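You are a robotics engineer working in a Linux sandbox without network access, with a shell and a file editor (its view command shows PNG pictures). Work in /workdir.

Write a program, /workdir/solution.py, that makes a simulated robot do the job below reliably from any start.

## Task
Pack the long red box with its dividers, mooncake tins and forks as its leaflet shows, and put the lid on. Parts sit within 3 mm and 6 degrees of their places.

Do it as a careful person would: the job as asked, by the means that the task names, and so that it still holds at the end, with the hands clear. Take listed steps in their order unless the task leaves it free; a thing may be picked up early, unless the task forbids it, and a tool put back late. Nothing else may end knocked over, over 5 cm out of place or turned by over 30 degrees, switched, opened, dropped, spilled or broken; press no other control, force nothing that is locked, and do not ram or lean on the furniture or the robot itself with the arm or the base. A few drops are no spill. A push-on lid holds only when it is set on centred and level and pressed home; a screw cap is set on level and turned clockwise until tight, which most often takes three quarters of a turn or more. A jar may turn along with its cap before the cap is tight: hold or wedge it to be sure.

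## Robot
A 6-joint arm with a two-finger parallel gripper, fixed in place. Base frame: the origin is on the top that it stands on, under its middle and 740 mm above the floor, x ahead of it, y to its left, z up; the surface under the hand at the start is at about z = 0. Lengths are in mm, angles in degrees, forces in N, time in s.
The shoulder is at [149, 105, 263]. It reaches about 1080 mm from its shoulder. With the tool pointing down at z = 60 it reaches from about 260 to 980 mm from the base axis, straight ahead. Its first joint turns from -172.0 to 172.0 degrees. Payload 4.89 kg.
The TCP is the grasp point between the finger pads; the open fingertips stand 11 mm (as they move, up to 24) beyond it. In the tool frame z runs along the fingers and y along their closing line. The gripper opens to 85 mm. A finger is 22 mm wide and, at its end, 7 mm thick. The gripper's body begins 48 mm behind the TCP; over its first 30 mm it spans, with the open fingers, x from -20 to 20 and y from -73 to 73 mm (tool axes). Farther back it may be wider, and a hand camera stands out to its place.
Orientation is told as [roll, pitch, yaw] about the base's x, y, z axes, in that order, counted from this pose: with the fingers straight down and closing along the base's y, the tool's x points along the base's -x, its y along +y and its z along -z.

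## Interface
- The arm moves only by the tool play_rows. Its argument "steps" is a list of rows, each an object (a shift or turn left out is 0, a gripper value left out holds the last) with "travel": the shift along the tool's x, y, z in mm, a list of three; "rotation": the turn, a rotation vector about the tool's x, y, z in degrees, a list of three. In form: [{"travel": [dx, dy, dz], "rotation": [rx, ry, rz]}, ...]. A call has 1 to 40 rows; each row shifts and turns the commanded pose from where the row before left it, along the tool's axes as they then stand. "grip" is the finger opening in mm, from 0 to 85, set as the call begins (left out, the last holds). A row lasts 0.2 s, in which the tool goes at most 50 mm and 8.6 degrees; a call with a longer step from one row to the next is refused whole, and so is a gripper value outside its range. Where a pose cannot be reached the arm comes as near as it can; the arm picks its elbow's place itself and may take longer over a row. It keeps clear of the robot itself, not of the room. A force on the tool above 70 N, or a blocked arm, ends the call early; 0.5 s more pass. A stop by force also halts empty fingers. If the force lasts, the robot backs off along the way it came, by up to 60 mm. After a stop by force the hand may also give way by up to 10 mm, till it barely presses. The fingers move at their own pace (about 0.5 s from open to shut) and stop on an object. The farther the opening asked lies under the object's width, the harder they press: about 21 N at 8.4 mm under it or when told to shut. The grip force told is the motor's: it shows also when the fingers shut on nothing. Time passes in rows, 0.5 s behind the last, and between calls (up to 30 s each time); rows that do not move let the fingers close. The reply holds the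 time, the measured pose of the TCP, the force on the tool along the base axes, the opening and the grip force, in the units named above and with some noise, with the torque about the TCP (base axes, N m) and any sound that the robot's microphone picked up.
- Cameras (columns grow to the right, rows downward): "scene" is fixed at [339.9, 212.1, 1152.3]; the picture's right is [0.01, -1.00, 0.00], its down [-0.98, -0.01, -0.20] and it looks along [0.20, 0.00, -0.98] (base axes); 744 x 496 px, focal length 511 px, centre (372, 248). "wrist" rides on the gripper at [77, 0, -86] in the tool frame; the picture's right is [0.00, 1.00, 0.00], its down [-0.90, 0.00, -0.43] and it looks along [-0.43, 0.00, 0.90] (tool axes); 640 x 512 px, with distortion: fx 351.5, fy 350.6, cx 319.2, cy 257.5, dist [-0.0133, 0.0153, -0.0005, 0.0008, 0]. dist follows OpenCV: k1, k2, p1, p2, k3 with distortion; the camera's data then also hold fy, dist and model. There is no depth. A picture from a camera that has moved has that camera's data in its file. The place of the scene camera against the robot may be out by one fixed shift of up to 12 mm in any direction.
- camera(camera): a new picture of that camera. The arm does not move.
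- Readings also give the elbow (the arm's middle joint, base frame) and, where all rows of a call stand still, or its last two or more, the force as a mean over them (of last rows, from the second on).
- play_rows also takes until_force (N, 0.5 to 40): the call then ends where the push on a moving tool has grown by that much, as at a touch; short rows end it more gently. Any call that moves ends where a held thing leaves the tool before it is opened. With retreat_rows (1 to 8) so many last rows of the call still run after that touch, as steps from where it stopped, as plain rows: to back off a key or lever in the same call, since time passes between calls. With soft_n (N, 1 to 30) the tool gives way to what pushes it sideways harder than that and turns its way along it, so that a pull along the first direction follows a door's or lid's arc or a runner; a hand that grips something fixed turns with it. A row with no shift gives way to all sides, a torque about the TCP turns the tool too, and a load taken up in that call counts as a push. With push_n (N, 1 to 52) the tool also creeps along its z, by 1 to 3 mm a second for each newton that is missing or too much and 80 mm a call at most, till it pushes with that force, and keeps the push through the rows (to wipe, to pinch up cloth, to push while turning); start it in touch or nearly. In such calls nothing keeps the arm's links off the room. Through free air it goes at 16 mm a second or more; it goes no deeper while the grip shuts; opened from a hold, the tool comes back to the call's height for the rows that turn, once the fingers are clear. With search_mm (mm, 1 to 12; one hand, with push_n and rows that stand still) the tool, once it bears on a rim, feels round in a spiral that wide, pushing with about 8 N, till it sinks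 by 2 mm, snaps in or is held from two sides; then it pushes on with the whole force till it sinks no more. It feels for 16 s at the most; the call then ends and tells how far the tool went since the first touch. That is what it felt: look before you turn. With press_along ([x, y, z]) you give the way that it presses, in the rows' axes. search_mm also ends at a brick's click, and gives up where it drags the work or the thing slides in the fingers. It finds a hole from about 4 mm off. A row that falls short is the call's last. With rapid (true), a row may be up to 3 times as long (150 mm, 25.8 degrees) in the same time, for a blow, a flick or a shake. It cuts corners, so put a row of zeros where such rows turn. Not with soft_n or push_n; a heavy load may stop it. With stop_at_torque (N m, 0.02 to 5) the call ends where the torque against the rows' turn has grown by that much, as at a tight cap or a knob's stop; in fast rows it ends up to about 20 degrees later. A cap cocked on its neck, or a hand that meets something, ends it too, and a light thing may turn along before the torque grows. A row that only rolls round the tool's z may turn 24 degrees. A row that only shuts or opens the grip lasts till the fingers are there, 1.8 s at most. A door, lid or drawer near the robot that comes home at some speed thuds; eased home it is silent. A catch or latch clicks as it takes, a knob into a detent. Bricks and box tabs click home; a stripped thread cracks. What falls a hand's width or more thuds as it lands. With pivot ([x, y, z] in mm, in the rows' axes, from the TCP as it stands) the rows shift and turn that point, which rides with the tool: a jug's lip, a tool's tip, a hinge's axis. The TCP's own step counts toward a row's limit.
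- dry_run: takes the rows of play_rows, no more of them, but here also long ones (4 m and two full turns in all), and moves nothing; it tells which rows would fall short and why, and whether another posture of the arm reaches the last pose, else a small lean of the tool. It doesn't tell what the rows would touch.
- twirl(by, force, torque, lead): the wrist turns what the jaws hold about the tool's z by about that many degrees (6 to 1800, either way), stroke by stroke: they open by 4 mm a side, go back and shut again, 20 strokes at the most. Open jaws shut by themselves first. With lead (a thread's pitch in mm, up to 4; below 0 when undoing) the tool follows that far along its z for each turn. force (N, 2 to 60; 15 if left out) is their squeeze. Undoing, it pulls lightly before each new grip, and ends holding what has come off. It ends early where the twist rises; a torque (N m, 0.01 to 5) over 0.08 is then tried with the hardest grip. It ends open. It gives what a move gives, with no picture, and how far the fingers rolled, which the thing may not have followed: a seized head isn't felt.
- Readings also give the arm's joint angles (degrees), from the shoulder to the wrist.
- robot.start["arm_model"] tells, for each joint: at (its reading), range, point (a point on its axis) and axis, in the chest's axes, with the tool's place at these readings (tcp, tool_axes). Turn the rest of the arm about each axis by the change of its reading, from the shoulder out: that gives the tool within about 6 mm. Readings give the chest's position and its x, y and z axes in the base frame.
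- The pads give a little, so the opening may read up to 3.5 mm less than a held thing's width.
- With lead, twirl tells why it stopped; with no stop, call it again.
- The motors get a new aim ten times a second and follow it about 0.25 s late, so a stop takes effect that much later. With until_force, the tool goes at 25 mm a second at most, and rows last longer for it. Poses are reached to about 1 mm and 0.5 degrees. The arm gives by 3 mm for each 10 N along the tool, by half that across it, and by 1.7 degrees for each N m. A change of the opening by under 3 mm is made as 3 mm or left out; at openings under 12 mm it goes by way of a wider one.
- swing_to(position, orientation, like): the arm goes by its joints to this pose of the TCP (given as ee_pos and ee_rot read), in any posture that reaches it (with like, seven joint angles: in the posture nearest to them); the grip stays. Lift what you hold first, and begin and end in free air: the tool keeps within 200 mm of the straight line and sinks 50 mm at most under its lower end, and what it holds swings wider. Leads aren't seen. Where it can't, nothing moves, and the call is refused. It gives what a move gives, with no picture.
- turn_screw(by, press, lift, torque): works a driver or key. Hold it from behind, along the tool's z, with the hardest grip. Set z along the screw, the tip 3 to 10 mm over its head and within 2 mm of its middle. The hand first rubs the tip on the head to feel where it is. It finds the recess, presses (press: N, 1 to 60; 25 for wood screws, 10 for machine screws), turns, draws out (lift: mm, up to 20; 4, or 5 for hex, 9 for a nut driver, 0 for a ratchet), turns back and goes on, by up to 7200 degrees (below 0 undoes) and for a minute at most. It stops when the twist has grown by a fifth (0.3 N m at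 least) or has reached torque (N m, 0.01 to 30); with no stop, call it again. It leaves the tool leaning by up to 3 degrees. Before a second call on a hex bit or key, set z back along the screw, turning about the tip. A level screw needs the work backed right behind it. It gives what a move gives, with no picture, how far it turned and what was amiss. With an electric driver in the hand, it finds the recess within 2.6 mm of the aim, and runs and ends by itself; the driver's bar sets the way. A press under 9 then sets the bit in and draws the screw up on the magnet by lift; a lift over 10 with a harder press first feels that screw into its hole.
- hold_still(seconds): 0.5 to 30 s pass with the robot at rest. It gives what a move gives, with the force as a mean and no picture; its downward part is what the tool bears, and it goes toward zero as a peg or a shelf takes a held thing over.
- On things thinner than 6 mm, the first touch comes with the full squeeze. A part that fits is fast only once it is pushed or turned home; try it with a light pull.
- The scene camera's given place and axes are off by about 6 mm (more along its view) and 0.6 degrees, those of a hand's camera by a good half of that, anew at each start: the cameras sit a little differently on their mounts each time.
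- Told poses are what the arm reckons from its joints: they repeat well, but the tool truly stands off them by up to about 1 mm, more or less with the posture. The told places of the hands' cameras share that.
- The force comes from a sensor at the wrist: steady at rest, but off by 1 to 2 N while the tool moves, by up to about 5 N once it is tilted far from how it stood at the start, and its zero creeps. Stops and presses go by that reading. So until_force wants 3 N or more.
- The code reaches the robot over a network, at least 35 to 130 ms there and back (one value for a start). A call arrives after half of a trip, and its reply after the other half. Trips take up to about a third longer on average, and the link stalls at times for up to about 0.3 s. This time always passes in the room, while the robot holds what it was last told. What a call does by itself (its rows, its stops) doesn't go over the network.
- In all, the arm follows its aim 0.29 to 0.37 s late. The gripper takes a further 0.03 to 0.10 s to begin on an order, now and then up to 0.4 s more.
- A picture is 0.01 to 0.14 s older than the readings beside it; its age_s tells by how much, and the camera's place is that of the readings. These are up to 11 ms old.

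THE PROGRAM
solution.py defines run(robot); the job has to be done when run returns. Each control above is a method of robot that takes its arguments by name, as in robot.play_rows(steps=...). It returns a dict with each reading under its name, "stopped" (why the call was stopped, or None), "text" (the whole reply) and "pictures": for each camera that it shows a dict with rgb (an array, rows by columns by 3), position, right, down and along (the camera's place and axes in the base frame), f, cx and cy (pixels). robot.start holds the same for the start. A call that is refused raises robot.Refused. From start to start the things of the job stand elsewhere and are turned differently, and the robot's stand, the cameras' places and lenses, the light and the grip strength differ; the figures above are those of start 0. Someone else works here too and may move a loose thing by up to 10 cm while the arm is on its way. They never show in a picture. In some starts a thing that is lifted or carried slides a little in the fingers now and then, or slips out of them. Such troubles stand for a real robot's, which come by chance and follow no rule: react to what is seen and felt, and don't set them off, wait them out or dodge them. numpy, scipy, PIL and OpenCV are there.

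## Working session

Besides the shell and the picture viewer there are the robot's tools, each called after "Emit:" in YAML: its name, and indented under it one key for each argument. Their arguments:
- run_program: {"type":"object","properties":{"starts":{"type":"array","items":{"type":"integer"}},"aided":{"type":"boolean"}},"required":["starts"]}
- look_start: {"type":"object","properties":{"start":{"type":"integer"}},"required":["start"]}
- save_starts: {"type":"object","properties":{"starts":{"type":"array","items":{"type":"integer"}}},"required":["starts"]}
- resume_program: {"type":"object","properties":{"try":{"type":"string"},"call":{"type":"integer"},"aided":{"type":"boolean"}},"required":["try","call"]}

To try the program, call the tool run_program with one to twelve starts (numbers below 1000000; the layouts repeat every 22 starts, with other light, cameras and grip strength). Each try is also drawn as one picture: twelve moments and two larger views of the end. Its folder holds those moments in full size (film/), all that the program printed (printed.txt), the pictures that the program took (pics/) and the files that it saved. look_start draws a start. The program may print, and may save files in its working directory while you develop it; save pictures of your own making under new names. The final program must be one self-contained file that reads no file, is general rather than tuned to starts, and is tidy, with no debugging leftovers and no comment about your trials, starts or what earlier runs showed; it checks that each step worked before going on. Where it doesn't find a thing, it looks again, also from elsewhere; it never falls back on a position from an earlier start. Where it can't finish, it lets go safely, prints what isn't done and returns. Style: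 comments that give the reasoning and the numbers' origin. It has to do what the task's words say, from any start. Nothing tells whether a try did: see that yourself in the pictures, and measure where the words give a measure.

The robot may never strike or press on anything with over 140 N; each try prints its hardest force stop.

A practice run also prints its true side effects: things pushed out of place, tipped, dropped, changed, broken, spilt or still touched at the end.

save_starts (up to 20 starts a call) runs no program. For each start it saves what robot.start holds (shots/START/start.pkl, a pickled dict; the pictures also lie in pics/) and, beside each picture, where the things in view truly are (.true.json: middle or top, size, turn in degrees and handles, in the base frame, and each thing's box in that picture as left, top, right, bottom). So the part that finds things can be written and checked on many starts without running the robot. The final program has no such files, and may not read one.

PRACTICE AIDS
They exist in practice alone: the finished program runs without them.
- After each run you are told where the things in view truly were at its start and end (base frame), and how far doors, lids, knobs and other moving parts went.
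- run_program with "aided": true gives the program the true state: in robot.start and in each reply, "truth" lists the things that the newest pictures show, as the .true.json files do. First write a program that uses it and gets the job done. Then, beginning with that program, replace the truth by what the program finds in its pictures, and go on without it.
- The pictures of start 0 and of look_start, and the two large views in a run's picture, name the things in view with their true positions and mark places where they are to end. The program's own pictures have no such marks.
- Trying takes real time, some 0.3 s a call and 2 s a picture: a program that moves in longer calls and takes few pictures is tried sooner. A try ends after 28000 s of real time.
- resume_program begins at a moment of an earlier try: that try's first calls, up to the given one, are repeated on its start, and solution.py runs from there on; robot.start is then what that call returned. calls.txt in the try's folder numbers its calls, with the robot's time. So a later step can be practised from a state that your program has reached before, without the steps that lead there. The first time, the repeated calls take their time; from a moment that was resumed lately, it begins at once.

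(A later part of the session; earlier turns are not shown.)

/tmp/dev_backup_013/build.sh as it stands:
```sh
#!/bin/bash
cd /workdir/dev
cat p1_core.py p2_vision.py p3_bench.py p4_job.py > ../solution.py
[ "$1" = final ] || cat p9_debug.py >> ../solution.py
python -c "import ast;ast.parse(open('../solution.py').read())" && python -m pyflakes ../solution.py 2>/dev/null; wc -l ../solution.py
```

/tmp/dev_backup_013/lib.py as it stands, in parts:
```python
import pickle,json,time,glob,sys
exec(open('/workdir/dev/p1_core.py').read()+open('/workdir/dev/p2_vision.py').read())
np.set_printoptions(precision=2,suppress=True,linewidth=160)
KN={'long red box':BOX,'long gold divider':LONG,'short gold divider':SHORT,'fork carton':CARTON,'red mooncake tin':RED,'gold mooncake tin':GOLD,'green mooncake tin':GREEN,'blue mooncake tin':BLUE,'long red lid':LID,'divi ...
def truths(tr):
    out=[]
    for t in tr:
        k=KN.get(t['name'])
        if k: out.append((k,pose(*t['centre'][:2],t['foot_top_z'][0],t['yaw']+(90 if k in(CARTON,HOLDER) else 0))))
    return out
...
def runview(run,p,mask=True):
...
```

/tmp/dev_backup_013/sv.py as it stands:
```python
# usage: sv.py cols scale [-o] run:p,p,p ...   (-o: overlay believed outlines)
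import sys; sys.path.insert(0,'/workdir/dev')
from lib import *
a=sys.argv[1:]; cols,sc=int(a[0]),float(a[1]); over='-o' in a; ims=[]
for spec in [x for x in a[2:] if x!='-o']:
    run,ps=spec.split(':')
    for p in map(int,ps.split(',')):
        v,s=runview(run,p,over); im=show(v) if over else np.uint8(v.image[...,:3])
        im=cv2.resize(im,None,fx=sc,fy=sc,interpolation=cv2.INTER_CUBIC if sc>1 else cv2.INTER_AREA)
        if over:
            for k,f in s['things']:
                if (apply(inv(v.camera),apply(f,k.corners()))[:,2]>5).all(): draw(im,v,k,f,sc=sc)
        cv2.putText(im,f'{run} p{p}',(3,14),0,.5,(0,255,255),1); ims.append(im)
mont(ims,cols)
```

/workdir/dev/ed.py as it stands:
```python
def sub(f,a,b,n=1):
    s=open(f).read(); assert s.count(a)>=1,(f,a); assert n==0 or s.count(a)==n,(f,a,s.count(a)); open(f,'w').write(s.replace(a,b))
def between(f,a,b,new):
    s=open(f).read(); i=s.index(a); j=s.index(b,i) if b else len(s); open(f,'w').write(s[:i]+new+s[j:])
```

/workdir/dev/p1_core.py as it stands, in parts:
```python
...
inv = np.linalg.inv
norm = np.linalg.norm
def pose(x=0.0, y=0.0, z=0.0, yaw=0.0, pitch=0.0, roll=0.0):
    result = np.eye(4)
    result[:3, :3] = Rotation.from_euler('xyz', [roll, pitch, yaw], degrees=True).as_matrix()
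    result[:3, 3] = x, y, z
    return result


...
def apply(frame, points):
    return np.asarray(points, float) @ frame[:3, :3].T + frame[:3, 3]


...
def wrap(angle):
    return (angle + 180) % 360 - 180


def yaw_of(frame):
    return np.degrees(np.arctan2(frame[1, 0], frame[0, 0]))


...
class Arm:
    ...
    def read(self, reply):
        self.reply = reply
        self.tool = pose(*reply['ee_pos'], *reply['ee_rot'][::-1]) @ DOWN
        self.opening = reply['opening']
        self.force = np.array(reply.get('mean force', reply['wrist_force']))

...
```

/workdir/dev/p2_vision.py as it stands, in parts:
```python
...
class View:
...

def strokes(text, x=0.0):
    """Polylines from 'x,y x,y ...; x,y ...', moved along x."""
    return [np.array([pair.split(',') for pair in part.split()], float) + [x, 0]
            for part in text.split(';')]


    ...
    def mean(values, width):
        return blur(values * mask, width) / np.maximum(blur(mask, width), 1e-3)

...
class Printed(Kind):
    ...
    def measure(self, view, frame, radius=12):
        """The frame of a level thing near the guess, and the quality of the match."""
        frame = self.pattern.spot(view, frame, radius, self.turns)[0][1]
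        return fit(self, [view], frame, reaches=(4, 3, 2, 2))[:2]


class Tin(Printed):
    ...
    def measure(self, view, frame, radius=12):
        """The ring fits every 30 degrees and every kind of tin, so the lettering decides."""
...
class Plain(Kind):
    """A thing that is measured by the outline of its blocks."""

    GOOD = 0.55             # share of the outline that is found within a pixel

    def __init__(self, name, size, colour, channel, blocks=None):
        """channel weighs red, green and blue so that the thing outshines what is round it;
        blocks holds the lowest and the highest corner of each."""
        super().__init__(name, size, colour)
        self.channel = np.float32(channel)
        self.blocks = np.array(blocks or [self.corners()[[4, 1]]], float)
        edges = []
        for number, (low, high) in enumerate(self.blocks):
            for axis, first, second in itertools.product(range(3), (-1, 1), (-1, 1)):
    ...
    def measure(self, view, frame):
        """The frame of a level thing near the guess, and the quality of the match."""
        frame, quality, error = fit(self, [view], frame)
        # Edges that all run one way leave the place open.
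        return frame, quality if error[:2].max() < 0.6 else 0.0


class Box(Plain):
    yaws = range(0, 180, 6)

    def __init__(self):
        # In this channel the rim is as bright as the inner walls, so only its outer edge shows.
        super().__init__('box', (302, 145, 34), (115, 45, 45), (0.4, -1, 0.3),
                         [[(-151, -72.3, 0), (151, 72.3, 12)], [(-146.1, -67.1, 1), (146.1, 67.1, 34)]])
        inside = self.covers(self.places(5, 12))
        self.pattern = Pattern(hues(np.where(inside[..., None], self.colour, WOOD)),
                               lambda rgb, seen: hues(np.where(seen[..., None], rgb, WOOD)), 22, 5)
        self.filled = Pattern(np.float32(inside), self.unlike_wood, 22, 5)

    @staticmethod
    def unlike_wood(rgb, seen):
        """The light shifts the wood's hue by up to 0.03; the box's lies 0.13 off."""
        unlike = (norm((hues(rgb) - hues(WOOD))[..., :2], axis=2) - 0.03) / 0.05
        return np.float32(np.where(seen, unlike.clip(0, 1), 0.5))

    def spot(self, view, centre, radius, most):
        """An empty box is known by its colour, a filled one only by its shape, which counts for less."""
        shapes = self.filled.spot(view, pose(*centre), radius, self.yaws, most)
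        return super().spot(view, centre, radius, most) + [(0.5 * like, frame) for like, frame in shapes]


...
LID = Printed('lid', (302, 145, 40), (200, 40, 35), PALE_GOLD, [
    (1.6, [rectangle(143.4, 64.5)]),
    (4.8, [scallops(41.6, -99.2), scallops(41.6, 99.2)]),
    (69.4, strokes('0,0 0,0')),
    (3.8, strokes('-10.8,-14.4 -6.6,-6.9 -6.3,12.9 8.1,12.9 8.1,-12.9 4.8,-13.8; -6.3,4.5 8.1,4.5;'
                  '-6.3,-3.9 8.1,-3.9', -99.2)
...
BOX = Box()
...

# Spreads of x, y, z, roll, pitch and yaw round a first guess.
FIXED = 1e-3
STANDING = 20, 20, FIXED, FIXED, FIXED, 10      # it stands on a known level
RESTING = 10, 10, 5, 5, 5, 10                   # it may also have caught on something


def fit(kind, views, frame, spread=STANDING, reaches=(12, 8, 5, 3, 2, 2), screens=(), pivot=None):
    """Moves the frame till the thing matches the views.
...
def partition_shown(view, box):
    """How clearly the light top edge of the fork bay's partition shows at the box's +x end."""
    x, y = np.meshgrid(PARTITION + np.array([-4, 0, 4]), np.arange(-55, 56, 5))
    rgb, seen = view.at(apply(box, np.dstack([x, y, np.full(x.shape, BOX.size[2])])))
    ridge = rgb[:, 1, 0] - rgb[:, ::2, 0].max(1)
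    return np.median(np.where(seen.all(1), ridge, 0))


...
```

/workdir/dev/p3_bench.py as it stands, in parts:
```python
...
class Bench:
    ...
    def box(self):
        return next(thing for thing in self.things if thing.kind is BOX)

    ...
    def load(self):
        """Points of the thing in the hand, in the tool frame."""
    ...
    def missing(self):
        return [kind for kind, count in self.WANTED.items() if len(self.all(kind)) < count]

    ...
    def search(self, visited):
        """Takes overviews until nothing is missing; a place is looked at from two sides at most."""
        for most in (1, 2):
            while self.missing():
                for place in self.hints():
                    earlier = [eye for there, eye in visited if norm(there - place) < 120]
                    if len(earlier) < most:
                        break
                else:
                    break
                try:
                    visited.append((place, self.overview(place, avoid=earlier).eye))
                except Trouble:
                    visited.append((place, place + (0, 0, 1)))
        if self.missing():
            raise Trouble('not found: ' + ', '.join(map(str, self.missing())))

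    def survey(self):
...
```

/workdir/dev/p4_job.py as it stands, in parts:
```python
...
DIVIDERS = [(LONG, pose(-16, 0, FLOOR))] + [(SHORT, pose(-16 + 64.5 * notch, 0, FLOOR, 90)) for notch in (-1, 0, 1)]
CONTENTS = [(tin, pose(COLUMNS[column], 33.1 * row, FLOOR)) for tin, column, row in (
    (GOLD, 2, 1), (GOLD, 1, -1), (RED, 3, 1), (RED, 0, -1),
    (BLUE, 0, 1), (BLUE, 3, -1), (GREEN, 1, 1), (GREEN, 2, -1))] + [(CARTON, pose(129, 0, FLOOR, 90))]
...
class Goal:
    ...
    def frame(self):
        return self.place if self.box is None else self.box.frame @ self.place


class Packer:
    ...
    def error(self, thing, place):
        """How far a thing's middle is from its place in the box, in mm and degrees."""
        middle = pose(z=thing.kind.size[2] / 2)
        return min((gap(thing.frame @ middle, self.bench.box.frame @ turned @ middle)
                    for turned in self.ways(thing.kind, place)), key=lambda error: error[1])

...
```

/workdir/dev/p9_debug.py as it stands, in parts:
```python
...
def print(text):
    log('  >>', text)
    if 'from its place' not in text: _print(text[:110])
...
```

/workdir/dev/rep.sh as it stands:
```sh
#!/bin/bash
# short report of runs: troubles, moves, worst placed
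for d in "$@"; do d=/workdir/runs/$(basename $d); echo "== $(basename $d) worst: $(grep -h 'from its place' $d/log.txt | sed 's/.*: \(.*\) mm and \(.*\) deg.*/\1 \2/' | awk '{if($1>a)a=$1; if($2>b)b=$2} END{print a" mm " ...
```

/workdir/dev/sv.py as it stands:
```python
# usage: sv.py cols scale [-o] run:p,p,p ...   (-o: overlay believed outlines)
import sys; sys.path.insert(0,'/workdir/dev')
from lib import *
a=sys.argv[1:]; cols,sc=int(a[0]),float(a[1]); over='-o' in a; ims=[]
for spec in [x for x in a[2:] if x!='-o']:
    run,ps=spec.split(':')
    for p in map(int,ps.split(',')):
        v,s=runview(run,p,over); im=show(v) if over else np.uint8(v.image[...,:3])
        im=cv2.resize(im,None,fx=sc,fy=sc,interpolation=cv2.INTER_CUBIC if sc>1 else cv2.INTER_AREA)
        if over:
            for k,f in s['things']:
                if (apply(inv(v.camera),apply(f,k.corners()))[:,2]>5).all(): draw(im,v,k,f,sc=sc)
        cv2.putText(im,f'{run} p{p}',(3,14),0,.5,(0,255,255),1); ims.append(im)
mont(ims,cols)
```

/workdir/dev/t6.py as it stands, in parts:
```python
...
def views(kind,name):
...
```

Emit:
run_program:
  starts: [14,15,16,17,18,20,21,27]
  aided: true

```text
start 14: the program ran to its end; ended at 289 s after 148 calls; force stops 0; side effects: none; picture: runs/020_start14/film.png
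truly, at the start (base frame, mm): long red box middle [450.0, 269.0, 17.0], turned -174.0 degrees; long gold divider middle [373.0, -30.0, 18.0], turned -50.0 degrees; short gold divider middle [298.0, 6.0, 18.0], turned -50.0 degrees; short gold divider middle [394.0, -110.0, 18.0], turned -50.0 degrees; short gold divider middle [367.0, -132.0, 18.0], turned -50.0 degrees; fork carton middle [267.0, -20.0, 28.0], turned -140.0 degrees; red mooncake tin middle [779.0, 242.0, 21.0], turned 105.0 degrees; red mooncake tin middle [992.0, 284.0, 21.0], turned 28.0 degrees; gold mooncake tin middle [567.0, 476.0, 21.0], turned 93.0 degrees; gold mooncake tin middle [873.0, 377.0, 21.0], turned -43.0 degrees; green mooncake tin middle [928.0, 92.0, 21.0], turned 164.0 degrees; green mooncake tin middle [931.0, 223.0, 21.0], turned 72.0 degrees; blue mooncake tin middle [681.0, 412.0, 21.0], turned 78.0 degrees; blue mooncake tin middle [720.0, 318.0, 21.0], turned 84.0 degrees; long red lid middle [614.0, 49.0, 32.0], turned -142.0 degrees; lantern post middle [347.0, -233.0, 53.0], turned -135.0 degrees
truly, at the end (base frame, mm): long red box middle [450.0, 269.0, 17.0], turned -174.0 degrees; long gold divider middle [373.0, -30.0, 18.0], turned -50.0 degrees; short gold divider middle [298.0, 6.0, 18.0], turned -50.0 degrees; short gold divider middle [394.0, -110.0, 18.0], turned -50.0 degrees; short gold divider middle [367.0, -132.0, 18.0], turned -50.0 degrees; fork carton middle [267.0, -20.0, 28.0], turned -140.0 degrees; red mooncake tin middle [779.0, 242.0, 21.0], turned 105.0 degrees; red mooncake tin middle [992.0, 284.0, 21.0], turned 28.0 degrees; gold mooncake tin middle [567.0, 476.0, 21.0], turned 93.0 degrees; gold mooncake tin middle [873.0,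 377.0, 21.0], turned -43.0 degrees; green mooncake tin middle [928.0, 92.0, 21.0], turned 164.0 degrees; green mooncake tin middle [931.0, 223.0, 21.0], turned 72.0 degrees; blue mooncake tin middle [681.0, 412.0, 21.0], turned 78.0 degrees; blue mooncake tin middle [720.0, 318.0, 21.0], turned 84.0 degrees; long red lid middle [614.0, 49.0, 32.0], turned -142.0 degrees; gift set leaflet middle [745.0, -154.0, 133.0], turned -136.0 degrees
Not done: not found: box. Still to pack: long divider, short divider, short divider, short divider, gold tin,

start 15: the program ran to its end; ended at 984 s after 505 calls; force stops 0; side effects: none; picture: runs/020_start15/film.png
truly, at the start (base frame, mm): long red box middle [478.0, -229.0, 17.0], turned -3.0 degrees; short gold divider middle [216.0, -249.0, 18.0], turned -98.0 degrees; short gold divider middle [160.0, -392.0, 18.0], turned -98.0 degrees; fork carton middle [176.0, -243.0, 28.0], turned 172.0 degrees; red mooncake tin middle [967.0, -408.0, 21.0], turned -56.0 degrees; red mooncake tin middle [632.0, -74.0, 21.0], turned -112.0 degrees; gold mooncake tin middle [725.0, -163.0, 21.0], turned 146.0 degrees; gold mooncake tin middle [1010.0, -312.0, 21.0], turned 145.0 degrees; green mooncake tin middle [679.0, -434.0, 21.0], turned 89.0 degrees; green mooncake tin middle [852.0, -171.0, 21.0], turned 8.0 degrees; blue mooncake tin middle [856.0, -251.0, 21.0], turned -85.0 degrees; blue mooncake tin middle [779.0, -564.0, 21.0], turned 132.0 degrees; long red lid middle [473.0, -411.0, 32.0], turned -177.0 degrees; divider holder middle [198.0, -322.0, 7.0], turned 172.0 degrees
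truly, at the end (base frame, mm): long red box middle [480.0, -229.0, 17.0], turned -4.0 degrees; long red lid middle [479.0, -230.0, 44.0], turned -4.0 degrees; divider holder middle [198.0, -322.0, 7.0], turned 172.0 degrees; gift set leaflet middle [487.0, -646.0, 133.0], turned 178.0 degrees
The box is packed and its lid is on.

start 16: the program ran to its end; ended at 844 s after 447 calls; force stops 0; side effects: none; picture: runs/020_start16/film.png
truly, at the start (base frame, mm): long red box middle [179.0, 498.0, 17.0], turned 68.0 degrees; long gold divider middle [329.0, 181.0, 18.0], turned -1.0 degrees; short gold divider middle [253.0, 147.0, 18.0], turned -1.0 degrees; short gold divider middle [403.0, 144.0, 18.0], turned -1.0 degrees; short gold divider middle [403.0, 109.0, 18.0], turned -1.0 degrees; fork carton middle [322.0, 48.0, 19.0], turned 95.0 degrees; red mooncake tin middle [364.0, 753.0, 21.0], turned -120.0 degrees; red mooncake tin middle [109.0, 726.0, 21.0], turned -178.0 degrees; gold mooncake tin middle [255.0, 843.0, 21.0], turned -31.0 degrees; gold mooncake tin middle [702.0, 804.0, 21.0], turned -114.0 degrees; green mooncake tin middle [451.0, 774.0, 21.0], turned 69.0 degrees; green mooncake tin middle [624.0, 779.0, 21.0], turned -84.0 degrees; blue mooncake tin middle [433.0, 623.0, 21.0], turned 130.0 degrees; blue mooncake tin middle [602.0, 631.0, 21.0], turned 154.0 degrees; long red lid middle [418.0, 401.0, 32.0], turned -92.0 degrees; gift set leaflet middle [643.0, 323.0, 133.0], turned -95.0 degrees
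truly, at the end (base frame, mm): long red box middle [182.0, 498.0, 17.0], turned 68.0 degrees; long red lid middle [183.0, 498.0, 44.0], turned 68.0 degrees; divider holder middle [328.0, 139.0, 7.0], turned -91.0 degrees
The box is packed and its lid is on.

start 17: the program ran to its end; ended at 820 s after 439 calls; force stops 0; side effects: none; picture: runs/020_start17/film.png
truly, at the start (base frame, mm): long red box middle [475.0, 154.0, 17.0], turned -125.0 degrees; long gold divider middle [377.0, -40.0, 18.0], turned -41.0 degrees; short gold divider middle [298.0, -17.0, 18.0], turned -41.0 degrees; short gold divider middle [411.0, -116.0, 18.0], turned -41.0 degrees; short gold divider middle [388.0, -142.0, 18.0], turned -41.0 degrees; fork carton middle [272.0, -47.0, 28.0], turned -131.0 degrees; red mooncake tin middle [815.0, 526.0, 21.0], turned -155.0 degrees; red mooncake tin middle [759.0, 399.0, 21.0], turned 98.0 degrees; gold mooncake tin middle [704.0, 289.0, 21.0], turned -73.0 degrees; gold mooncake tin middle [864.0, 442.0, 21.0], turned -48.0 degrees; green mooncake tin middle [866.0, 145.0, 21.0], turned -32.0 degrees; green mooncake tin middle [510.0, 399.0, 21.0], turned 74.0 degrees; blue mooncake tin middle [621.0, 536.0, 21.0], turned -12.0 degrees; blue mooncake tin middle [789.0, 198.0, 21.0], turned 119.0 degrees; long red lid middle [625.0, -5.0, 32.0], turned -138.0 degrees; gift set leaflet middle [717.0, -207.0, 133.0], turned -135.0 degrees
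truly, at the end (base frame, mm): long red box middle [475.0, 155.0, 17.0], turned -125.0 degrees; long red lid middle [475.0, 155.0, 44.0], turned -125.0 degrees; divider holder middle [350.0, -72.0, 7.0], turned -131.0 degrees; gift set leaflet middle [717.0, -207.0, 133.0], turned -135.0 degrees
The box is packed and its lid is on.

start 18: the program ran to its end; ended at 870 s after 470 calls; force stops 0; side effects: none; picture: runs/020_start18/film.png
truly, at the start (base frame, mm): long red box middle [140.0, 404.0, 17.0], turned -14.0 degrees; long gold divider middle [359.0, 145.0, 18.0], turned 10.0 degrees; short gold divider middle [291.0, 98.0, 18.0], turned 10.0 degrees; short gold divider middle [439.0, 124.0, 18.0], turned 10.0 degrees; short gold divider middle [445.0, 90.0, 18.0], turned 10.0 degrees; fork carton middle [189.0, 264.0, 19.0], turned -93.0 degrees; red mooncake tin middle [324.0, 749.0, 21.0], turned 14.0 degrees; red mooncake tin middle [184.0, 622.0, 21.0], turned 27.0 degrees; gold mooncake tin middle [274.0, 840.0, 21.0], turned 144.0 degrees; gold mooncake tin middle [367.0, 598.0, 21.0], turned 159.0 degrees; green mooncake tin middle [493.0, 596.0, 21.0], turned -76.0 degrees; green mooncake tin middle [79.0, 744.0, 21.0], turned 24.0 degrees; blue mooncake tin middle [378.0, 864.0, 21.0], turned 150.0 degrees; blue mooncake tin middle [409.0, 749.0, 21.0], turned 35.0 degrees; long red lid middle [447.0, 375.0, 32.0], turned -90.0 degrees
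truly, at the end (base frame, mm): long red box middle [139.0, 403.0, 17.0], turned -14.0 degrees; long red lid middle [138.0, 402.0, 44.0], turned -14.0 degrees; divider holder middle [366.0, 104.0, 7.0], turned -80.0 degrees
Trying again: the short divider caught on something
Trying again: the fingers did not shut on the green tin
The box is packed and its lid is on.

start 20: the program ran to its end; ended at 968 s after 471 calls; force stops 0; side effects: none; picture: runs/020_start20/film.png
truly, at the start (base frame, mm): long red box middle [333.0, -168.0, 17.0], turned -42.0 degrees; long gold divider middle [132.0, -363.0, 18.0], turned -91.0 degrees; short gold divider middle [99.0, -288.0, 18.0], turned -91.0 degrees; short gold divider middle [96.0, -438.0, 18.0], turned -91.0 degrees; short gold divider middle [61.0, -437.0, 18.0], turned -91.0 degrees; fork carton middle [59.0, -287.0, 28.0], turned 179.0 degrees; red mooncake tin middle [872.0, -598.0, 21.0], turned 66.0 degrees; red mooncake tin middle [616.0, -498.0, 21.0], turned -26.0 degrees; gold mooncake tin middle [754.0, -109.0, 21.0], turned -6.0 degrees; gold mooncake tin middle [770.0, -511.0, 21.0], turned -173.0 degrees; green mooncake tin middle [701.0, -428.0, 21.0], turned 27.0 degrees; green mooncake tin middle [848.0, -390.0, 21.0], turned 55.0 degrees; blue mooncake tin middle [602.0, -202.0, 21.0], turned -80.0 degrees; blue mooncake tin middle [900.0, -174.0, 21.0], turned -60.0 degrees; long red lid middle [332.0, -444.0, 32.0], turned -179.0 degrees; divider holder middle [90.0, -362.0, 7.0], turned 179.0 degrees
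truly, at the end (base frame, mm): long red box middle [331.0, -170.0, 17.0], turned -42.0 degrees; long red lid middle [330.0, -170.0, 44.0], turned -42.0 degrees; divider holder middle [90.0, -362.0, 7.0], turned 179.0 degrees; lantern post middle [-20.0, -270.0, 53.0], turned 180.0 degrees
The box is packed and its lid is on.

start 21: the program ran to its end; ended at 796 s after 446 calls; force stops 0; side effects: none; picture: runs/020_start21/film.png
truly, at the start (base frame, mm): long red box middle [399.0, 188.0, 17.0], turned 121.0 degrees; long gold divider middle [360.0, -99.0, 18.0], turned -51.0 degrees; short gold divider middle [286.0, -62.0, 18.0], turned -51.0 degrees; short gold divider middle [379.0, -179.0, 18.0], turned -51.0 degrees; short gold divider middle [352.0, -201.0, 18.0], turned -51.0 degrees; fork carton middle [387.0, -33.0, 19.0], turned 52.0 degrees; red mooncake tin middle [923.0, 108.0, 21.0], turned 110.0 degrees; red mooncake tin middle [552.0, 490.0, 21.0], turned -93.0 degrees; gold mooncake tin middle [507.0, 315.0, 21.0], turned -38.0 degrees; gold mooncake tin middle [899.0, 197.0, 21.0], turned -39.0 degrees; green mooncake tin middle [827.0, 451.0, 21.0], turned -78.0 degrees; green mooncake tin middle [809.0, 287.0, 21.0], turned -53.0 degrees; blue mooncake tin middle [647.0, 314.0, 21.0], turned -33.0 degrees; blue mooncake tin middle [910.0, 356.0, 21.0], turned 45.0 degrees; long red lid middle [661.0, 27.0, 32.0], turned -128.0 degrees; divider holder middle [327.0, -125.0, 7.0], turned -141.0 degrees
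truly, at the end (base frame, mm): long red lid middle [398.0, 188.0, 44.0], turned 121.0 degrees; divider holder middle [327.0, -124.0, 7.0], turned -141.0 degrees
The box is packed and its lid is on.

start 27: the program ran to its end; ended at 887 s after 477 calls; force stops 0; side effects: none; picture: runs/020_start27/film.png
truly, at the start (base frame, mm): long red box middle [150.0, -442.0, 17.0], turned -47.0 degrees; long gold divider middle [255.0, -659.0, 18.0], turned 3.0 degrees; short gold divider middle [182.0, -698.0, 18.0], turned 3.0 degrees; short gold divider middle [331.0, -690.0, 18.0], turned 3.0 degrees; short gold divider middle [333.0, -725.0, 18.0], turned 3.0 degrees; fork carton middle [184.0, -738.0, 28.0], turned -87.0 degrees; red mooncake tin middle [445.0, -169.0, 21.0], turned 79.0 degrees; red mooncake tin middle [368.0, -75.0, 21.0], turned 26.0 degrees; gold mooncake tin middle [243.0, -65.0, 21.0], turned 174.0 degrees; gold mooncake tin middle [359.0, -173.0, 21.0], turned -9.0 degrees; green mooncake tin middle [251.0, -195.0, 21.0], turned -63.0 degrees; blue mooncake tin middle [444.0, 108.0, 21.0], turned 123.0 degrees; blue mooncake tin middle [533.0, -97.0, 21.0], turned 110.0 degrees; long red lid middle [431.0, -397.0, 32.0], turned 102.0 degrees; gift set leaflet middle [653.0, -427.0, 133.0], turned -91.0 degrees
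truly, at the end (base frame, mm): long red lid middle [148.0, -443.0, 44.0], turned -47.0 degrees; divider holder middle [257.0, -701.0, 7.0], turned -87.0 degrees; lantern post middle [270.0, -820.0, 53.0], turned -90.0 degrees; lantern post middle [340.0, -820.0, 53.0], turned -90.0 degrees
The box is packed and its lid is on.
```

```bash
cd /workdir/dev && ./rep.sh ../runs/020_*; grep -v "camera wrist" ../runs/020_start14/log.txt | cut -c1-140 | head -24; python an.py 020_start18 | head -12; python sv.py 4 0.5 020_start14:20,21,22,23,24,25,26,27
```

```text
== 020_start14 worst:  mm  deg, n=0
109:  TROUBLE in locate: not found: box
110:  TROUBLE in calibrate: not found: box
== 020_start15 worst: 1.7 mm 1.7 deg, n=28
70:  MOVED fork carton [-3.   0.9  9.   0.   0.  -0.1]
== 020_start16 worst: 1.6 mm 1.3 deg, n=26
== 020_start17 worst: 7.5 mm 1.9 deg, n=28
== 020_start18 worst: 1.6 mm 3.0 deg, n=30
37:  MOVED red tin [-3.8 -8.9 -0.  -0.   0.   0.2]
38:  MOVED red tin [-2.9 -7.7 -0.  -0.   0.   0.2]
39:  MOVED blue tin [-7.3 -6.  -0.  -0.   0.   0.2]
98:  TROUBLE in put: the short divider caught on something
247:  TROUBLE in take: the fingers did not shut on the green tin
253:  MOVED green tin [44.1 85.9  0.  -0.   0.  19. ]
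== 020_start20 worst: 2.7 mm 3.0 deg, n=30
42:  MOVED gold tin [-8.9  0.5  0.   0.   0.   0.5]
43:  MOVED green tin [ 6.4 -5.9  0.  -0.  -0.   0.4]
== 020_start21 worst: 3.2 mm 2.0 deg, n=29
== 020_start27 worst: 3.2 mm 2.9 deg, n=29
46:  MOVED box [-9.3  1.2 -0.  -0.   0.  -0.1]
overview #0 t=0.0 cpu=1 [542.9 217.6   0. ] missing ['lid', 'box', 'divider holder', 'fork carton', 'red tin', 'gold tin', 'green tin', 'blu
  #7 camera scene p4
overview #7 t=6.3 cpu=21 [942.4 230.    0. ] missing ['divider holder', 'fork carton', 'red tin', 'green tin']
  #14 camera scene p8
overview #14 t=33.8 cpu=35 [212.9 217.6   0. ] missing ['divider holder', 'fork carton']
overview #20 t=55.5 cpu=41 [566.7 467.8  -0. ] missing []
overview #26 t=67.1 cpu=42 [269.8 -18.9   0. ] missing []
overview #32 t=75.9 cpu=44 [862.3 -36.9 150. ] missing []
calibrate #38 t=84.3 cpu=47 13074 points
locate #38 t=84.3 cpu=47 box at [452.3 264.5  -0. ] yaw 6.2
    fit[confirm] box q=0.51 d=[-2.9  2.2  0.  -0.   0.  -0.1] sd=[0.1 0.  0.  0.  0.  0. ]
    fit[confirm] box q=0.51 d=[-1.7  5.4 -0.   0.  -0.  -0.2] sd=[0.1 0.  0.  0.  0.  0. ]
    fit[confirm] box q=0.54 d=[-2.   2.2 -0.   0.  -0.  -0.1] sd=[0.1 0.1 0.  0.  0.  0. ]
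    fit[confirm] box q=0.54 d=[-2.4  7.1 -0.   0.   0.  -0.1] sd=[0.1 0.1 0.  0.  0.  0.1]
  #47 camera scene p25
overview #47 t=106.0 cpu=50 [461.  279.4   0. ] missing ['box']
  #54 camera scene p29
overview #54 t=112.8 cpu=55 [345.  -53.3  -0. ] missing ['box']
  #61 camera scene p33
overview #61 t=124.0 cpu=60 [872.9 217.6   0. ] missing ['box']
  #68 camera scene p37
overview #68 t=137.9 cpu=65 [212.9 217.6   0. ] missing ['box']
  #75 camera scene p41
overview #75 t=151.3 cpu=70 [707.9 503.4   0. ] missing ['box']
== 020_start18
 p 43 other new lantern post [410. -20.  53.]
 p 45 t 326.2 held short divider off [-1.  1. -4.] tilt 5
 p 46 t 328.0 held short divider off [-1.  0. -3.] tilt 6
 p 54 t 437.5 held gold tin off [-0. -1. -4.] tilt 0
 p 74 t 672.7 free green tin off [44. 86.  0.] tilt 0
 p 75 t 679.6 free green tin off [44. 86.  0.] tilt 0
 p 77 t 698.0 held green tin off [-0. -1. -3.] tilt 0
```

View /tmp/m.png

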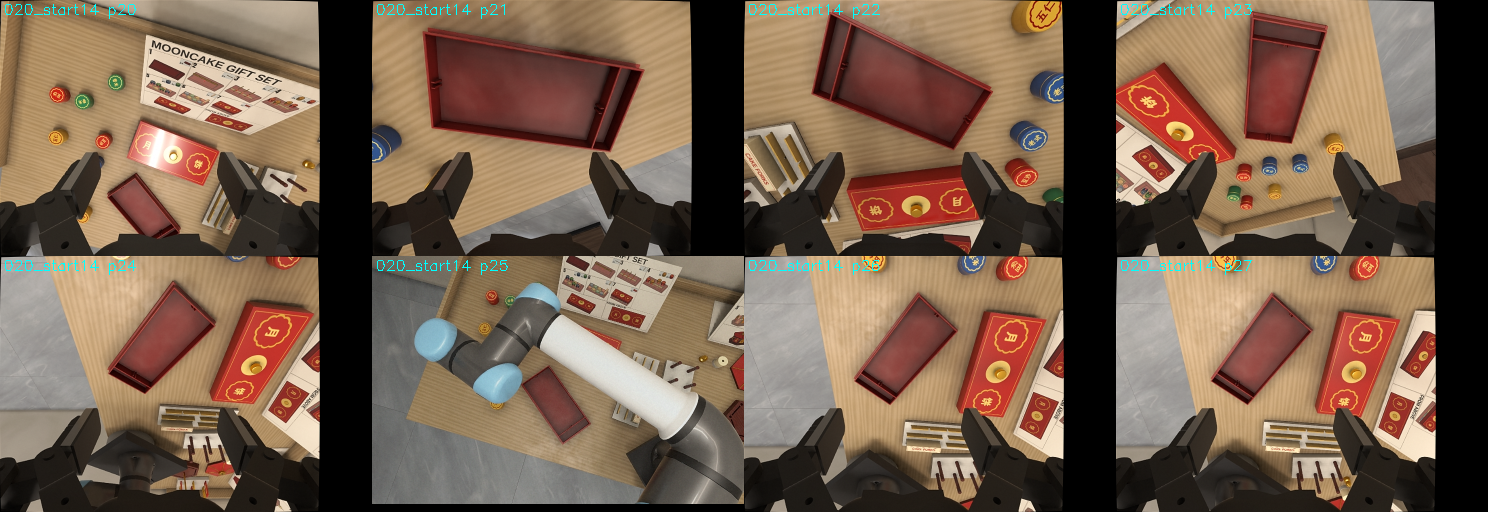

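```bash
cd /workdir/dev && for s in 17 20 21 27; do echo "== $s"; grep -n -B3 -A8 ">>.*: \([3-9]\.\|2\.[2-9]\)[0-9]* mm" ../runs/020_start$s/log.txt | grep -v "pack #" | cut -c1-135 | head -13; done; sed -n '40,48p' ../runs/020_start27/log.txt | cut -c1-130;  sed -n '86,98p' ../runs/020_start18/log.txt | cut -c1-130
```

```text
== 17
277-  >> fork carton: 0.7 mm and 0.2 degrees from its place
278-    fit[confirm] box q=0.99 d=[ 0. -0.  0.  0. -0.  0.] sd=[0.  0.1 0.  0.  0.  0. ]
279-    fit[is_placed] green tin q=0.96 d=[-0.8  0.5 -0.6  0.1  0.   0.1] sd=[0.1 0.  0.1 0.1 0.1 0.1]
280:  >> green tin: 2.2 mm and 0.3 degrees from its place
281-    fit[confirm] box q=0.99 d=[-0. -0.  0.  0. -0.  0.] sd=[0.  0.1 0.  0.  0.  0. ]
282-    fit[is_placed] green tin q=0.96 d=[-0.5 -0.2 -0.1 -0.   0.2  0.2] sd=[0.3 0.2 0.2 0.1 0.1 0.1]
283-  >> green tin: 1.1 mm and 0.3 degrees from its place
284-    fit[confirm] box q=0.99 d=[ 0. -0.  0.  0. -0. -0.] sd=[0.  0.1 0.  0.  0.  0. ]
285-    fit[is_placed] blue tin q=0.95 d=[-0.8  0.5 -0.9  0.2  0.2 -0.1] sd=[0.1 0.  0.1 0.1 0.1 0. ]
286-  >> blue tin: 1.0 mm and 0.6 degrees from its place
287-    fit[confirm] box q=0.99 d=[-0.  0.  0.  0. -0. -0.] sd=[0.  0.1 0.  0.  0.  0. ]
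288-    fit[is_placed] blue tin q=0.00 d=[-0.  0.  0. -0.  0.  0.] sd=[10. 10.  5.  5.  5. 10.]
--
== 20
264-  #383 camera wrist p84
265-    fit[confirm] box q=1.00 d=[-0.3  0.1 -0.  -0.   0.   0. ] sd=[0.1 0.  0.  0.  0.  0. ]
266-    fit[is_placed] green tin q=0.96 d=[ 0.7 -0.6 -1.  -0.6 -0.2 -0.1] sd=[0.  0.  0.1 0.1 0.1 0. ]
267:  >> green tin: 2.2 mm and 1.8 degrees from its place
269-locate #383 t=803.8 cpu=127 fork carton at [  58.6 -287.6    9. ] yaw -91.4
270-  #385 camera wrist p85
271-take #385 t=806.6 cpu=128 fork carton at [  59.6 -286.9    9. ] yaw -91.4 hold [60.1  0.  51.4] yaw 0 lean 30
272-  #388 camera wrist p86
273-    fit[confirm] fork carton q=0.94 d=[-0.  -0.1 -0.  -0.  -0.  -0. ] sd=[0. 0. 0. 0. 0. 0.]
274-put #395 t=825.0 cpu=128 open 23.5 grip 4.8
275-  #397 camera wrist p87
--
287-  >> fork carton: 0.7 mm and 0.2 degrees from its place
== 21
288-  >> green tin: 0.2 mm and 0.6 degrees from its place
289-    fit[confirm] box q=0.98 d=[ 0. -0.  0. -0. -0.  0.] sd=[0.1 0.  0.  0.  0.  0. ]
290-    fit[is_placed] blue tin q=0.99 d=[ 0.  -1.5 -1.7 -0.2  1.3 -0.2] sd=[0.9 1.3 1.1 0.7 0.6 0.5]
291:  >> blue tin: 3.2 mm and 1.3 degrees from its place
293-locate #412 t=742.9 cpu=69 blue tin at [384.3 275.    6. ] yaw 120.9
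294-  #414 camera wrist p90
295-    fit[confirm] box q=1.00 d=[ 0.  -0.5  0.  -0.  -0.  -0.1] sd=[4.  0.1 0.  0.  0.  0. ]
296-    fit[is_placed] blue tin q=0.95 d=[ 0.   0.2 -0.1  0.3 -0.  -0. ] sd=[0.  0.  0.1 0.1 0.1 0. ]
297-  >> blue tin: 1.7 mm and 0.3 degrees from its place
298-    fit[confirm] box q=1.00 d=[ 0.  -0.5  0.  -0.  -0.  -0.1] sd=[4.  0.1 0.  0.  0.  0. ]
299-    fit[is_placed] blue tin q=0.00 d=[ 0.  0. -0.  0. -0.  0.] sd=[10. 10.  5.  5.  5. 10.]
== 27
312-  >> red tin: 1.2 mm and 0.6 degrees from its place
313-    fit[confirm] box q=1.00 d=[ 0. -0. -0. -0. -0. -0.] sd=[0.1 0.  0.  0.  0.  0. ]
314-    fit[is_placed] gold tin q=0.96 d=[-0.3 -3.  -0.5  0.1 -0.1  0.1] sd=[0.  0.1 0.1 0.1 0.1 0. ]
315:  >> gold tin: 3.2 mm and 0.8 degrees from its place
317-locate #421 t=788.4 cpu=103 gold tin at [  89.5 -431.7    6. ] yaw -48.1
318-  #423 camera wrist p97
319-    fit[confirm] box q=1.00 d=[-0.1 -0.2  0.  -0.   0.  -0. ] sd=[0.1 0.  0.  0.  0.  0. ]
320-    fit[is_placed] gold tin q=0.96 d=[ 0.5  0.2 -0.6  0.4 -0.7  0.1] sd=[0.  0.1 0.1 0.1 0.1 0. ]
321:  >> gold tin: 2.8 mm and 1.1 degrees from its place
322-take #423 t=790.6 cpu=105 gold tin at [  87.1 -433.3    6. ] yaw -48.1 hold [ 0.   0.  51.4] yaw -128 lean 0
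323-  #426 camera wrist p98
324-    fit[confirm] gold tin q=0.91 d=[-0.2  0.4 -0.   0.  -0.  -0.1] sd=[0. 0. 0. 0. 0. 0.]
325-put #433 t=809.0 cpu=106 open 51.1 grip 32.6
  #57 camera wrist p31
  #59 camera wrist p32
calibrate #59 t=99.4 cpu=43 24626 points
locate #59 t=99.4 cpu=43 box at [ 149.8 -437.3   -0. ] yaw 132.6
  #61 camera wrist p33
    fit[confirm] box q=0.75 d=[-9.3  1.2 -0.  -0.   0.  -0.1] sd=[0.1 0.  0.  0.  0.  0. ]
  MOVED box [-9.3  1.2 -0.  -0.   0.  -0.1]
  #63 camera wrist p34
  #65 camera wrist p35
    fit[confirm] short divider q=1.00 d=[-0.2  0.1 -0.   0.   0.  -0.1] sd=[0.1 0.  0.  0.  0.  0. ]
put #123 t=228.1 cpu=39 open 2.7 grip 16.6
  #125 camera wrist p38
    fit[<genexpr>] short divider q=0.89 d=[-0.2  0.5 -0.   0.  -0.   0.2] sd=[0.  0.1 0.  0.  0.  0.1]
  #127 camera wrist p39
    fit[confirm] box q=0.92 d=[ 0.1  0.5 -0.  -0.   0.   0. ] sd=[0.1 0.  0.  0.  0.  0. ]
  #136 play_rows t=250.5 pos=[128.0, 424.5, 62.7] open=2.7 F=[-0.6, 0.1, -0.4] stopped=stopped in row 4: FORCE heard=None []
  #137 play_rows t=251.8 pos=[128.1, 424.7, 61.0] open=2.7 F=[-0.6, 0.3, -0.3] stopped=stopped in row 4: FORCE heard=None []
  #138 play_rows t=253.1 pos=[128.0, 424.6, 60.1] open=2.7 F=[-0.4, 0.0, 0.1] stopped=stopped in row 3: FORCE heard=None []
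level #139 t=255.4 cpu=40 
  #141 play_rows t=262.1 pos=[246.3, 339.3, 66.8] open=2.7 F=[-0.8, -0.5, 1.5] stopped=stopped in row 18: FORCE heard=None []
  #142 play_rows t=263.3 pos=[246.0, 339.1, 66.6] open=2.7 F=[-0.5, -0.3, 2.0] stopped=stopped in row 3: FORCE heard=None []
  TROUBLE in put: the short divider caught on something
```

```bash
cd /workdir/dev && cat > an3.py <<'E'
# true errors of the packed parts in the box frame (last picture in which both part and box show)
import sys,pickle,numpy as np
from lib import *
exec(open('p3_bench.py').read()+open('p4_job.py').read())
np.set_printoptions(precision=1,suppress=True,linewidth=170)
A=[]
for run in sys.argv[1:]:
    run=os.path.basename(run); V=pickle.load(open(f'/workdir/runs/{run}/views.pkl','rb')); E={}; box=None
    for v in V:
        T=truths(v.get('truth') or [])
        for k,f in T:
            if k is BOX: box=f
        if box is None: continue
        for n,(kind,place) in enumerate(DIVIDERS+CONTENTS):
            for (k,f),t in zip(T,[t for t in v['truth'] if t['name'] in KN]):
                d=inv(box@place)@f
                if k is kind and norm(d[:3,3])<12 and not(v['held'] and v['things'][v['held'][0]][0]==k.name):
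                    e=(inv(box)@f)[:2,3]-place[:2,3]; y=wrap(yaw_of(d)); y=wrap(2*y)/2 if isinstance(k,Divider) else y
                    E.setdefault(n,[]).append([*e,y,t['tilt']])
    last={n:np.mean(e[-3:],0) for n,e in E.items()}
    if last:
        print(run,len(last),'max mm',' '.join(f'{norm(last[n][:2]):.1f}' for n in sorted(last)),'deg',round(max(np.abs(e[2:]).max() for e in last.values())))
        A+=[e[:2] for n,e in last.items() if 4<=n<12]
A=np.array(A); print('tins mean',A.mean(0),'sd',A.std(0))
E
python an3.py ../runs/018_start{8,10,11,12,13} ../runs/020_*; grep -n "gold tin.*from its\|^take.*tin" ../runs/020_start27/log.txt | cut -c1-125; sed -n '128,137p' ../runs/020_start18/calls.txt | cut -c1-150
```

```text
018_start8 13 max mm 0.4 0.2 0.6 1.2 1.1 0.9 1.5 1.4 1.9 0.6 0.7 0.3 0.6 deg 1
018_start10 13 max mm 0.4 0.5 0.4 0.4 1.3 1.6 1.4 1.3 0.4 2.7 0.5 0.5 1.0 deg 1
018_start11 13 max mm 0.7 0.5 0.0 0.5 1.2 1.8 1.4 1.1 1.2 1.3 0.3 1.1 1.0 deg 1
018_start12 13 max mm 0.3 1.3 1.0 0.9 1.0 0.7 1.4 1.4 1.1 0.6 0.7 2.0 1.3 deg 1
018_start13 13 max mm 1.1 1.3 0.4 1.3 0.8 0.8 1.1 0.5 1.2 0.7 0.8 0.6 1.8 deg 2
020_start15 13 max mm 0.1 1.8 1.5 0.5 1.5 1.5 1.8 1.2 1.5 0.4 1.2 1.2 0.7 deg 1
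020_start16 13 max mm 0.8 1.1 1.0 0.2 0.7 1.3 0.9 1.0 1.1 0.8 1.1 1.4 0.5 deg 1
020_start17 13 max mm 0.8 0.8 1.2 1.5 1.4 0.8 1.5 1.4 0.4 0.5 1.3 1.5 2.0 deg 1
020_start18 13 max mm 1.0 0.5 0.5 0.3 1.1 0.3 0.7 2.2 1.5 0.7 1.4 0.8 1.2 deg 3
020_start20 13 max mm 0.6 0.5 0.4 1.3 0.5 0.8 0.5 1.8 0.5 1.3 0.5 1.2 1.1 deg 2
020_start21 13 max mm 0.8 0.5 0.8 1.1 1.1 1.7 0.8 0.7 0.8 1.4 0.6 1.0 0.8 deg 1
020_start27 13 max mm 0.3 0.9 1.0 0.5 0.7 0.7 1.4 0.2 0.7 0.8 0.9 0.5 0.3 deg 1
tins mean [-0.  0.] sd [0.8 0.8]
146:take #199 t=368.3 cpu=74 gold tin at [ 359.1 -173.    -0. ] yaw -9.0 hold [-0.  -0.  51.4] yaw 68 lean 0
158:  >> gold tin: 0.7 mm and 1.3 degrees from its place
162:take #224 t=416.3 cpu=76 gold tin at [243.2 -65.   -0. ] yaw 174.3 hold [-4.   9.7 54.1] yaw 112 lean 30
175:  >> gold tin: 1.0 mm and 0.9 degrees from its place
179:take #249 t=463.9 cpu=82 red tin at [ 444.3 -169.2   -0. ] yaw 78.7 hold [-0.  -0.  51.4] yaw 45 lean 0
195:take #274 t=511.2 cpu=84 red tin at [367.7 -74.6  -0. ] yaw 26.3 hold [ 4.   1.7 53.2] yaw 22 lean 12
211:take #299 t=556.5 cpu=87 blue tin at [532.6 -97.   -0. ] yaw 109.8 hold [ 2.   0.8 52.4] yaw 22 lean 6
227:take #324 t=603.2 cpu=91 blue tin at [443.8 107.2  -0. ] yaw 123.1 hold [-0.   0.  51.4] yaw -60 lean 0
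243:take #349 t=653.0 cpu=94 green tin at [ 251.2 -195.3   -0. ] yaw -62.6 hold [ 2.2  0.  52.4] yaw 0 lean 6
259:take #371 t=692.5 cpu=95 green tin at [206.5  79.5  -0. ] yaw -179.7 hold [-10.7   8.2  53.6] yaw 142 lean 40
315:  >> gold tin: 3.2 mm and 0.8 degrees from its place
321:  >> gold tin: 2.8 mm and 1.1 degrees from its place
322:take #423 t=790.6 cpu=105 gold tin at [  87.1 -433.3    6. ] yaw -48.1 hold [ 0.   0.  51.4] yaw -128 lean 0
334:  >> gold tin: 0.8 mm and 0.7 degrees from its place
337:  >> gold tin: 0.3 mm and 1.2 degrees from its place
343:  >> gold tin: 1.4 mm and 1.5 degrees from its place
128 235.7 s play_rows
129 237.6 s play_rows
130 239.0 s play_rows
131 240.3 s play_rows
132 241.8 s play_rows
133 244.5 s play_rows
134 246.2 s play_rows
135 249.2 s play_rows
136 250.5 s play_rows
137 251.8 s play_rows
```

```bash
cd /workdir/dev && cat > t4.py <<'E'
from lib import *
run=sys.argv[1]
for p in map(int,sys.argv[2:]):
    v,s=runview(run,p); box=[f for k,f in s['things'] if k is BOX][0]; k,h=s['things'][s['held'][0]] if s['held'] else (None,None)
    o=[]
    for t in s['truth']:
        if t['name']=='long red box': o.append(('box',apply(inv(box),t['centre']),t['yaw'],round(yaw_of(box),1)))
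        if k is not None and KN.get(t['name']) is k and norm(np.array(t['centre'])-h[:3,3])<30: o.append(('held',apply(inv(h),t['centre']),t['tilt'],'padx',apply(inv(s['held'][1]),(0,0,15))[0].round(),'yaw in box',round(yaw_of(inv(box)@h))))
    print(p,o)
E
python t4.py 020_start18 33 34 35 36 38 39 40 41 42 | sed 's/array//g;s/np.float64//g'; sed -n '99,108p' ../runs/020_start18/log.txt | cut -c1-130; python sv.py 3 0.66 020_start18:38,39,40
```

```text
33 [('box', ([-0.49, -0.74, 17.  ]), -14.0, (-14.2)), ('held', ([-0.32,  0.12, 11.24]), 3, 'padx', (26.0), 'yaw in box', 90)]
34 [('box', ([-0.49, -0.74, 17.  ]), -14.0, (-14.2)), ('held', ([-1.52,  0.02, 11.24]), 2, 'padx', (25.0), 'yaw in box', 90)]
35 [('box', ([ 0.02, -1.91, 17.  ]), -14.0, (-14.1))]
36 [('box', ([ 0.3 , -0.89, 17.  ]), -14.0, (-13.9))]
38 [('box', ([ 0.3 , -0.89, 17.  ]), -14.0, (-13.9)), ('held', ([-0.95,  0.82, 13.2 ]), 4, 'padx', (17.0), 'yaw in box', 90)]
39 [('box', ([ 0.3 , -0.89, 17.  ]), -14.0, (-13.9)), ('held', ([-1.02,  0.15, 13.1 ]), 4, 'padx', (17.0), 'yaw in box', 90)]
40 [('box', ([-0.07, -0.46, 17.  ]), -14.0, (-13.8)), ('held', ([ 1.15,  0.01, 12.74]), 0, 'padx', (19.0), 'yaw in box', 90)]
41 [('box', ([-0.07, -0.46, 17.  ]), -14.0, (-13.8)), ('held', ([-0.72, -0.12, 12.73]), 0, 'padx', (17.0), 'yaw in box', 90)]
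42 [('box', ([ 0.24, -1.65, 17.  ]), -14.0, (-13.8))]
  >> Trying again: the short divider caught on something
recover #143 t=265.1 cpu=40 open 2.7 at [246.4 339.2  86.2]
put #144 t=266.8 cpu=40 open 2.7 grip 16.2
  #146 camera wrist p40
    fit[<genexpr>] short divider q=0.96 d=[ 2.2  0.3  0.  -0.  -0.  -0.2] sd=[0.  0.1 0.  0.  0.  0.1]
  #148 camera wrist p41
    fit[confirm] box q=0.86 d=[-0.1  0.2 -0.  -0.   0.   0. ] sd=[0.1 0.  0.  0.  0.  0. ]
  #157 play_rows t=289.7 pos=[128.7, 424.3, 38.7] open=2.7 F=[-0.3, 0.0, 1.9] stopped=stopped in row 15: FORCE heard=None []
  #158 play_rows t=291.1 pos=[128.7, 424.3, 38.7] open=2.7 F=[-0.5, 0.3, 1.1] stopped=stopped in row 4: FORCE heard=None []
locate #160 t=294.8 cpu=41 short divider at [123.6 408.5   6. ] yaw 76.2
```

View /tmp/m.png

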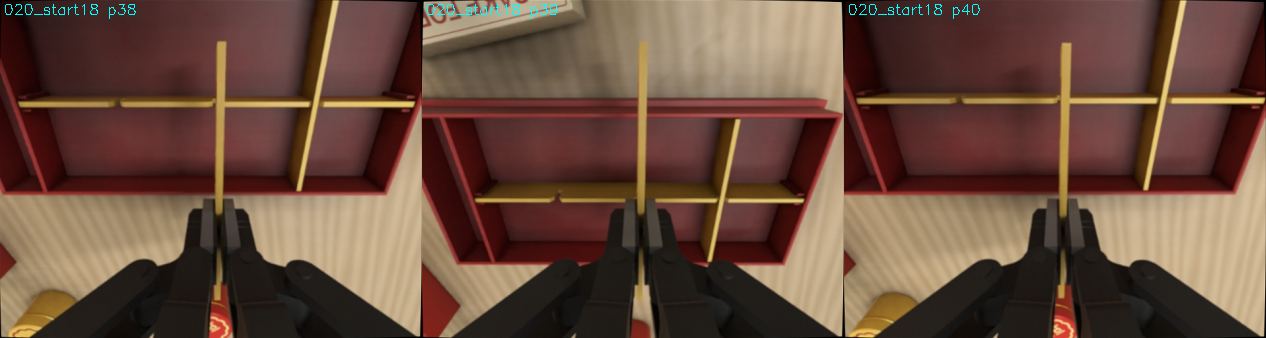

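```bash
cd /workdir/dev && python - <<'E'
from ed import *
f='p2_vision.py'
sub(f,'''    GOOD = 0.55             # share of the outline that is found within a pixel
''','''    GOOD = 0.55             # share of the outline that is found within a pixel
    HEIGHT = FIXED          # how far its height may seem off
''')
sub(f,'''        frame, quality, error = fit(self, [view], frame)
        # Edges that all run one way leave the place open.
        return frame, quality if error[:2].max() < 0.6 else 0.0
''','''        found, quality, error = fit(self, [view], frame, (20, 20, self.HEIGHT, FIXED, FIXED, 10))
        found[2, 3] = frame[2, 3]
        # Edges that all run one way leave the place open.
        return found, quality if error[:2].max() < 0.6 else 0.0
''')
sub(f,'''class Box(Plain):
''','''class Box(Plain):
    HEIGHT = 5              # it has to be found before the camera is calibrated
''')
blk='''# Spreads of x, y, z, roll, pitch and yaw round a first guess.
FIXED = 1e-3
STANDING = 20, 20, FIXED, FIXED, FIXED, 10      # it stands on a known level
RESTING = 10, 10, 5, 5, 5, 10                   # it may also have caught on something


'''
sub(f,blk,'')
sub(f,'''def strokes(text, x=0.0):''',blk+'''def strokes(text, x=0.0):''')
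sub('p3_bench.py',"""                except Trouble:
                    visited.append((place, place + (0, 0, 1)))
        if self.missing():""","""                except Trouble:
                    visited.append((place, place + (0, 0, 1)))
            if self.missing():
                self.mirages = []
        if self.missing():""")
E
cat > t5.py <<'E'
from lib import *
for run,ps in (('020_start14',(1,3,21,22,23,24,26)),('018_start8',(26,27,28)),('018_start13',(18,19)),('018_start12',(18,19)),('017_start19',(19,20))):
  o=[]
  for p in ps:
    v,s=runview(run,p); t=[f for k,f in truths(s['truth']) if k is BOX]
    if not t: continue
    f,q=BOX.measure(v,t[0]@pose(5,-6,0,1)); o.append(f'{q:.2f} {norm((inv(t[0])@f)[:2,3]):.0f}')
    for l in [f for k,f in truths(s['truth']) if k is LID]: o.append(f'(lid {BOX.measure(v,l)[1]:.2f})')
  print(run,o)
E
python t5.py; ./build.sh
```

```text
020_start14 ['1.00 4', '(lid 0.89)', '1.00 4', '(lid 0.73)', '1.00 3', '(lid 0.00)', '1.00 2', '(lid 0.94)', '1.00 2', '(lid 0.72)', '1.00 1', '(lid 0.73)', '1.00 3', '(lid 0.85)']
018_start8 ['1.00 2', '(lid 0.82)', '1.00 1', '(lid 0.00)', '1.00 1', '(lid 0.00)']
018_start13 ['1.00 4', '(lid 0.97)', '1.00 6', '(lid 0.00)']
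018_start12 ['1.00 2', '(lid 0.83)', '1.00 3', '(lid 0.00)']
017_start19 ['1.00 2', '(lid 0.00)', '1.00 4', '(lid 0.81)']
1867 ../solution.py
```

```bash
cd /workdir/dev && cat > t5.py <<'E'
from lib import *
B=[];L=[]
for run in sorted(glob.glob('/workdir/runs/02*')+glob.glob('/workdir/runs/018*')):
  run=os.path.basename(run)
  for p in range(1,20,2):
    v,s=runview(run,p)
    if v.image.shape[1]>700: continue
    for k,t in truths(s['truth']):
        if k in (BOX,LID):
            f,q,e=fit(BOX,[v],t@pose(3,-3,0,1),(20,20,5,FIXED,FIXED,10))
            if q>.55 and e[:2].max()<.6: (B if k is BOX else L).append((f[2,3],max(partition_shown(v,pose(*f[:2,3],0,yaw_of(f)+u)) for u in (0,180)),q))
for X in (B,L): print(len(X),np.percentile(X,[0,2,10,50,90,98,100],axis=0).T)
E
python t5.py
```

```text
81 [[ -9.8   -9.69  -7.28  -1.51   2.58   4.24   5.2 ]
 [ -7.59  -5.04  -1.13  28.91  61.77  81.89 102.62]
 [  0.69   0.8    0.98   0.99   1.     1.     1.  ]]
86 [[-37.33 -32.6  -11.09  21.72  31.75  35.35  35.8 ]
 [ -2.59  -2.13  -1.41   0.     0.     0.01   0.95]
 [  0.59   0.67   0.72   0.87   0.97   0.98   0.99]]
```

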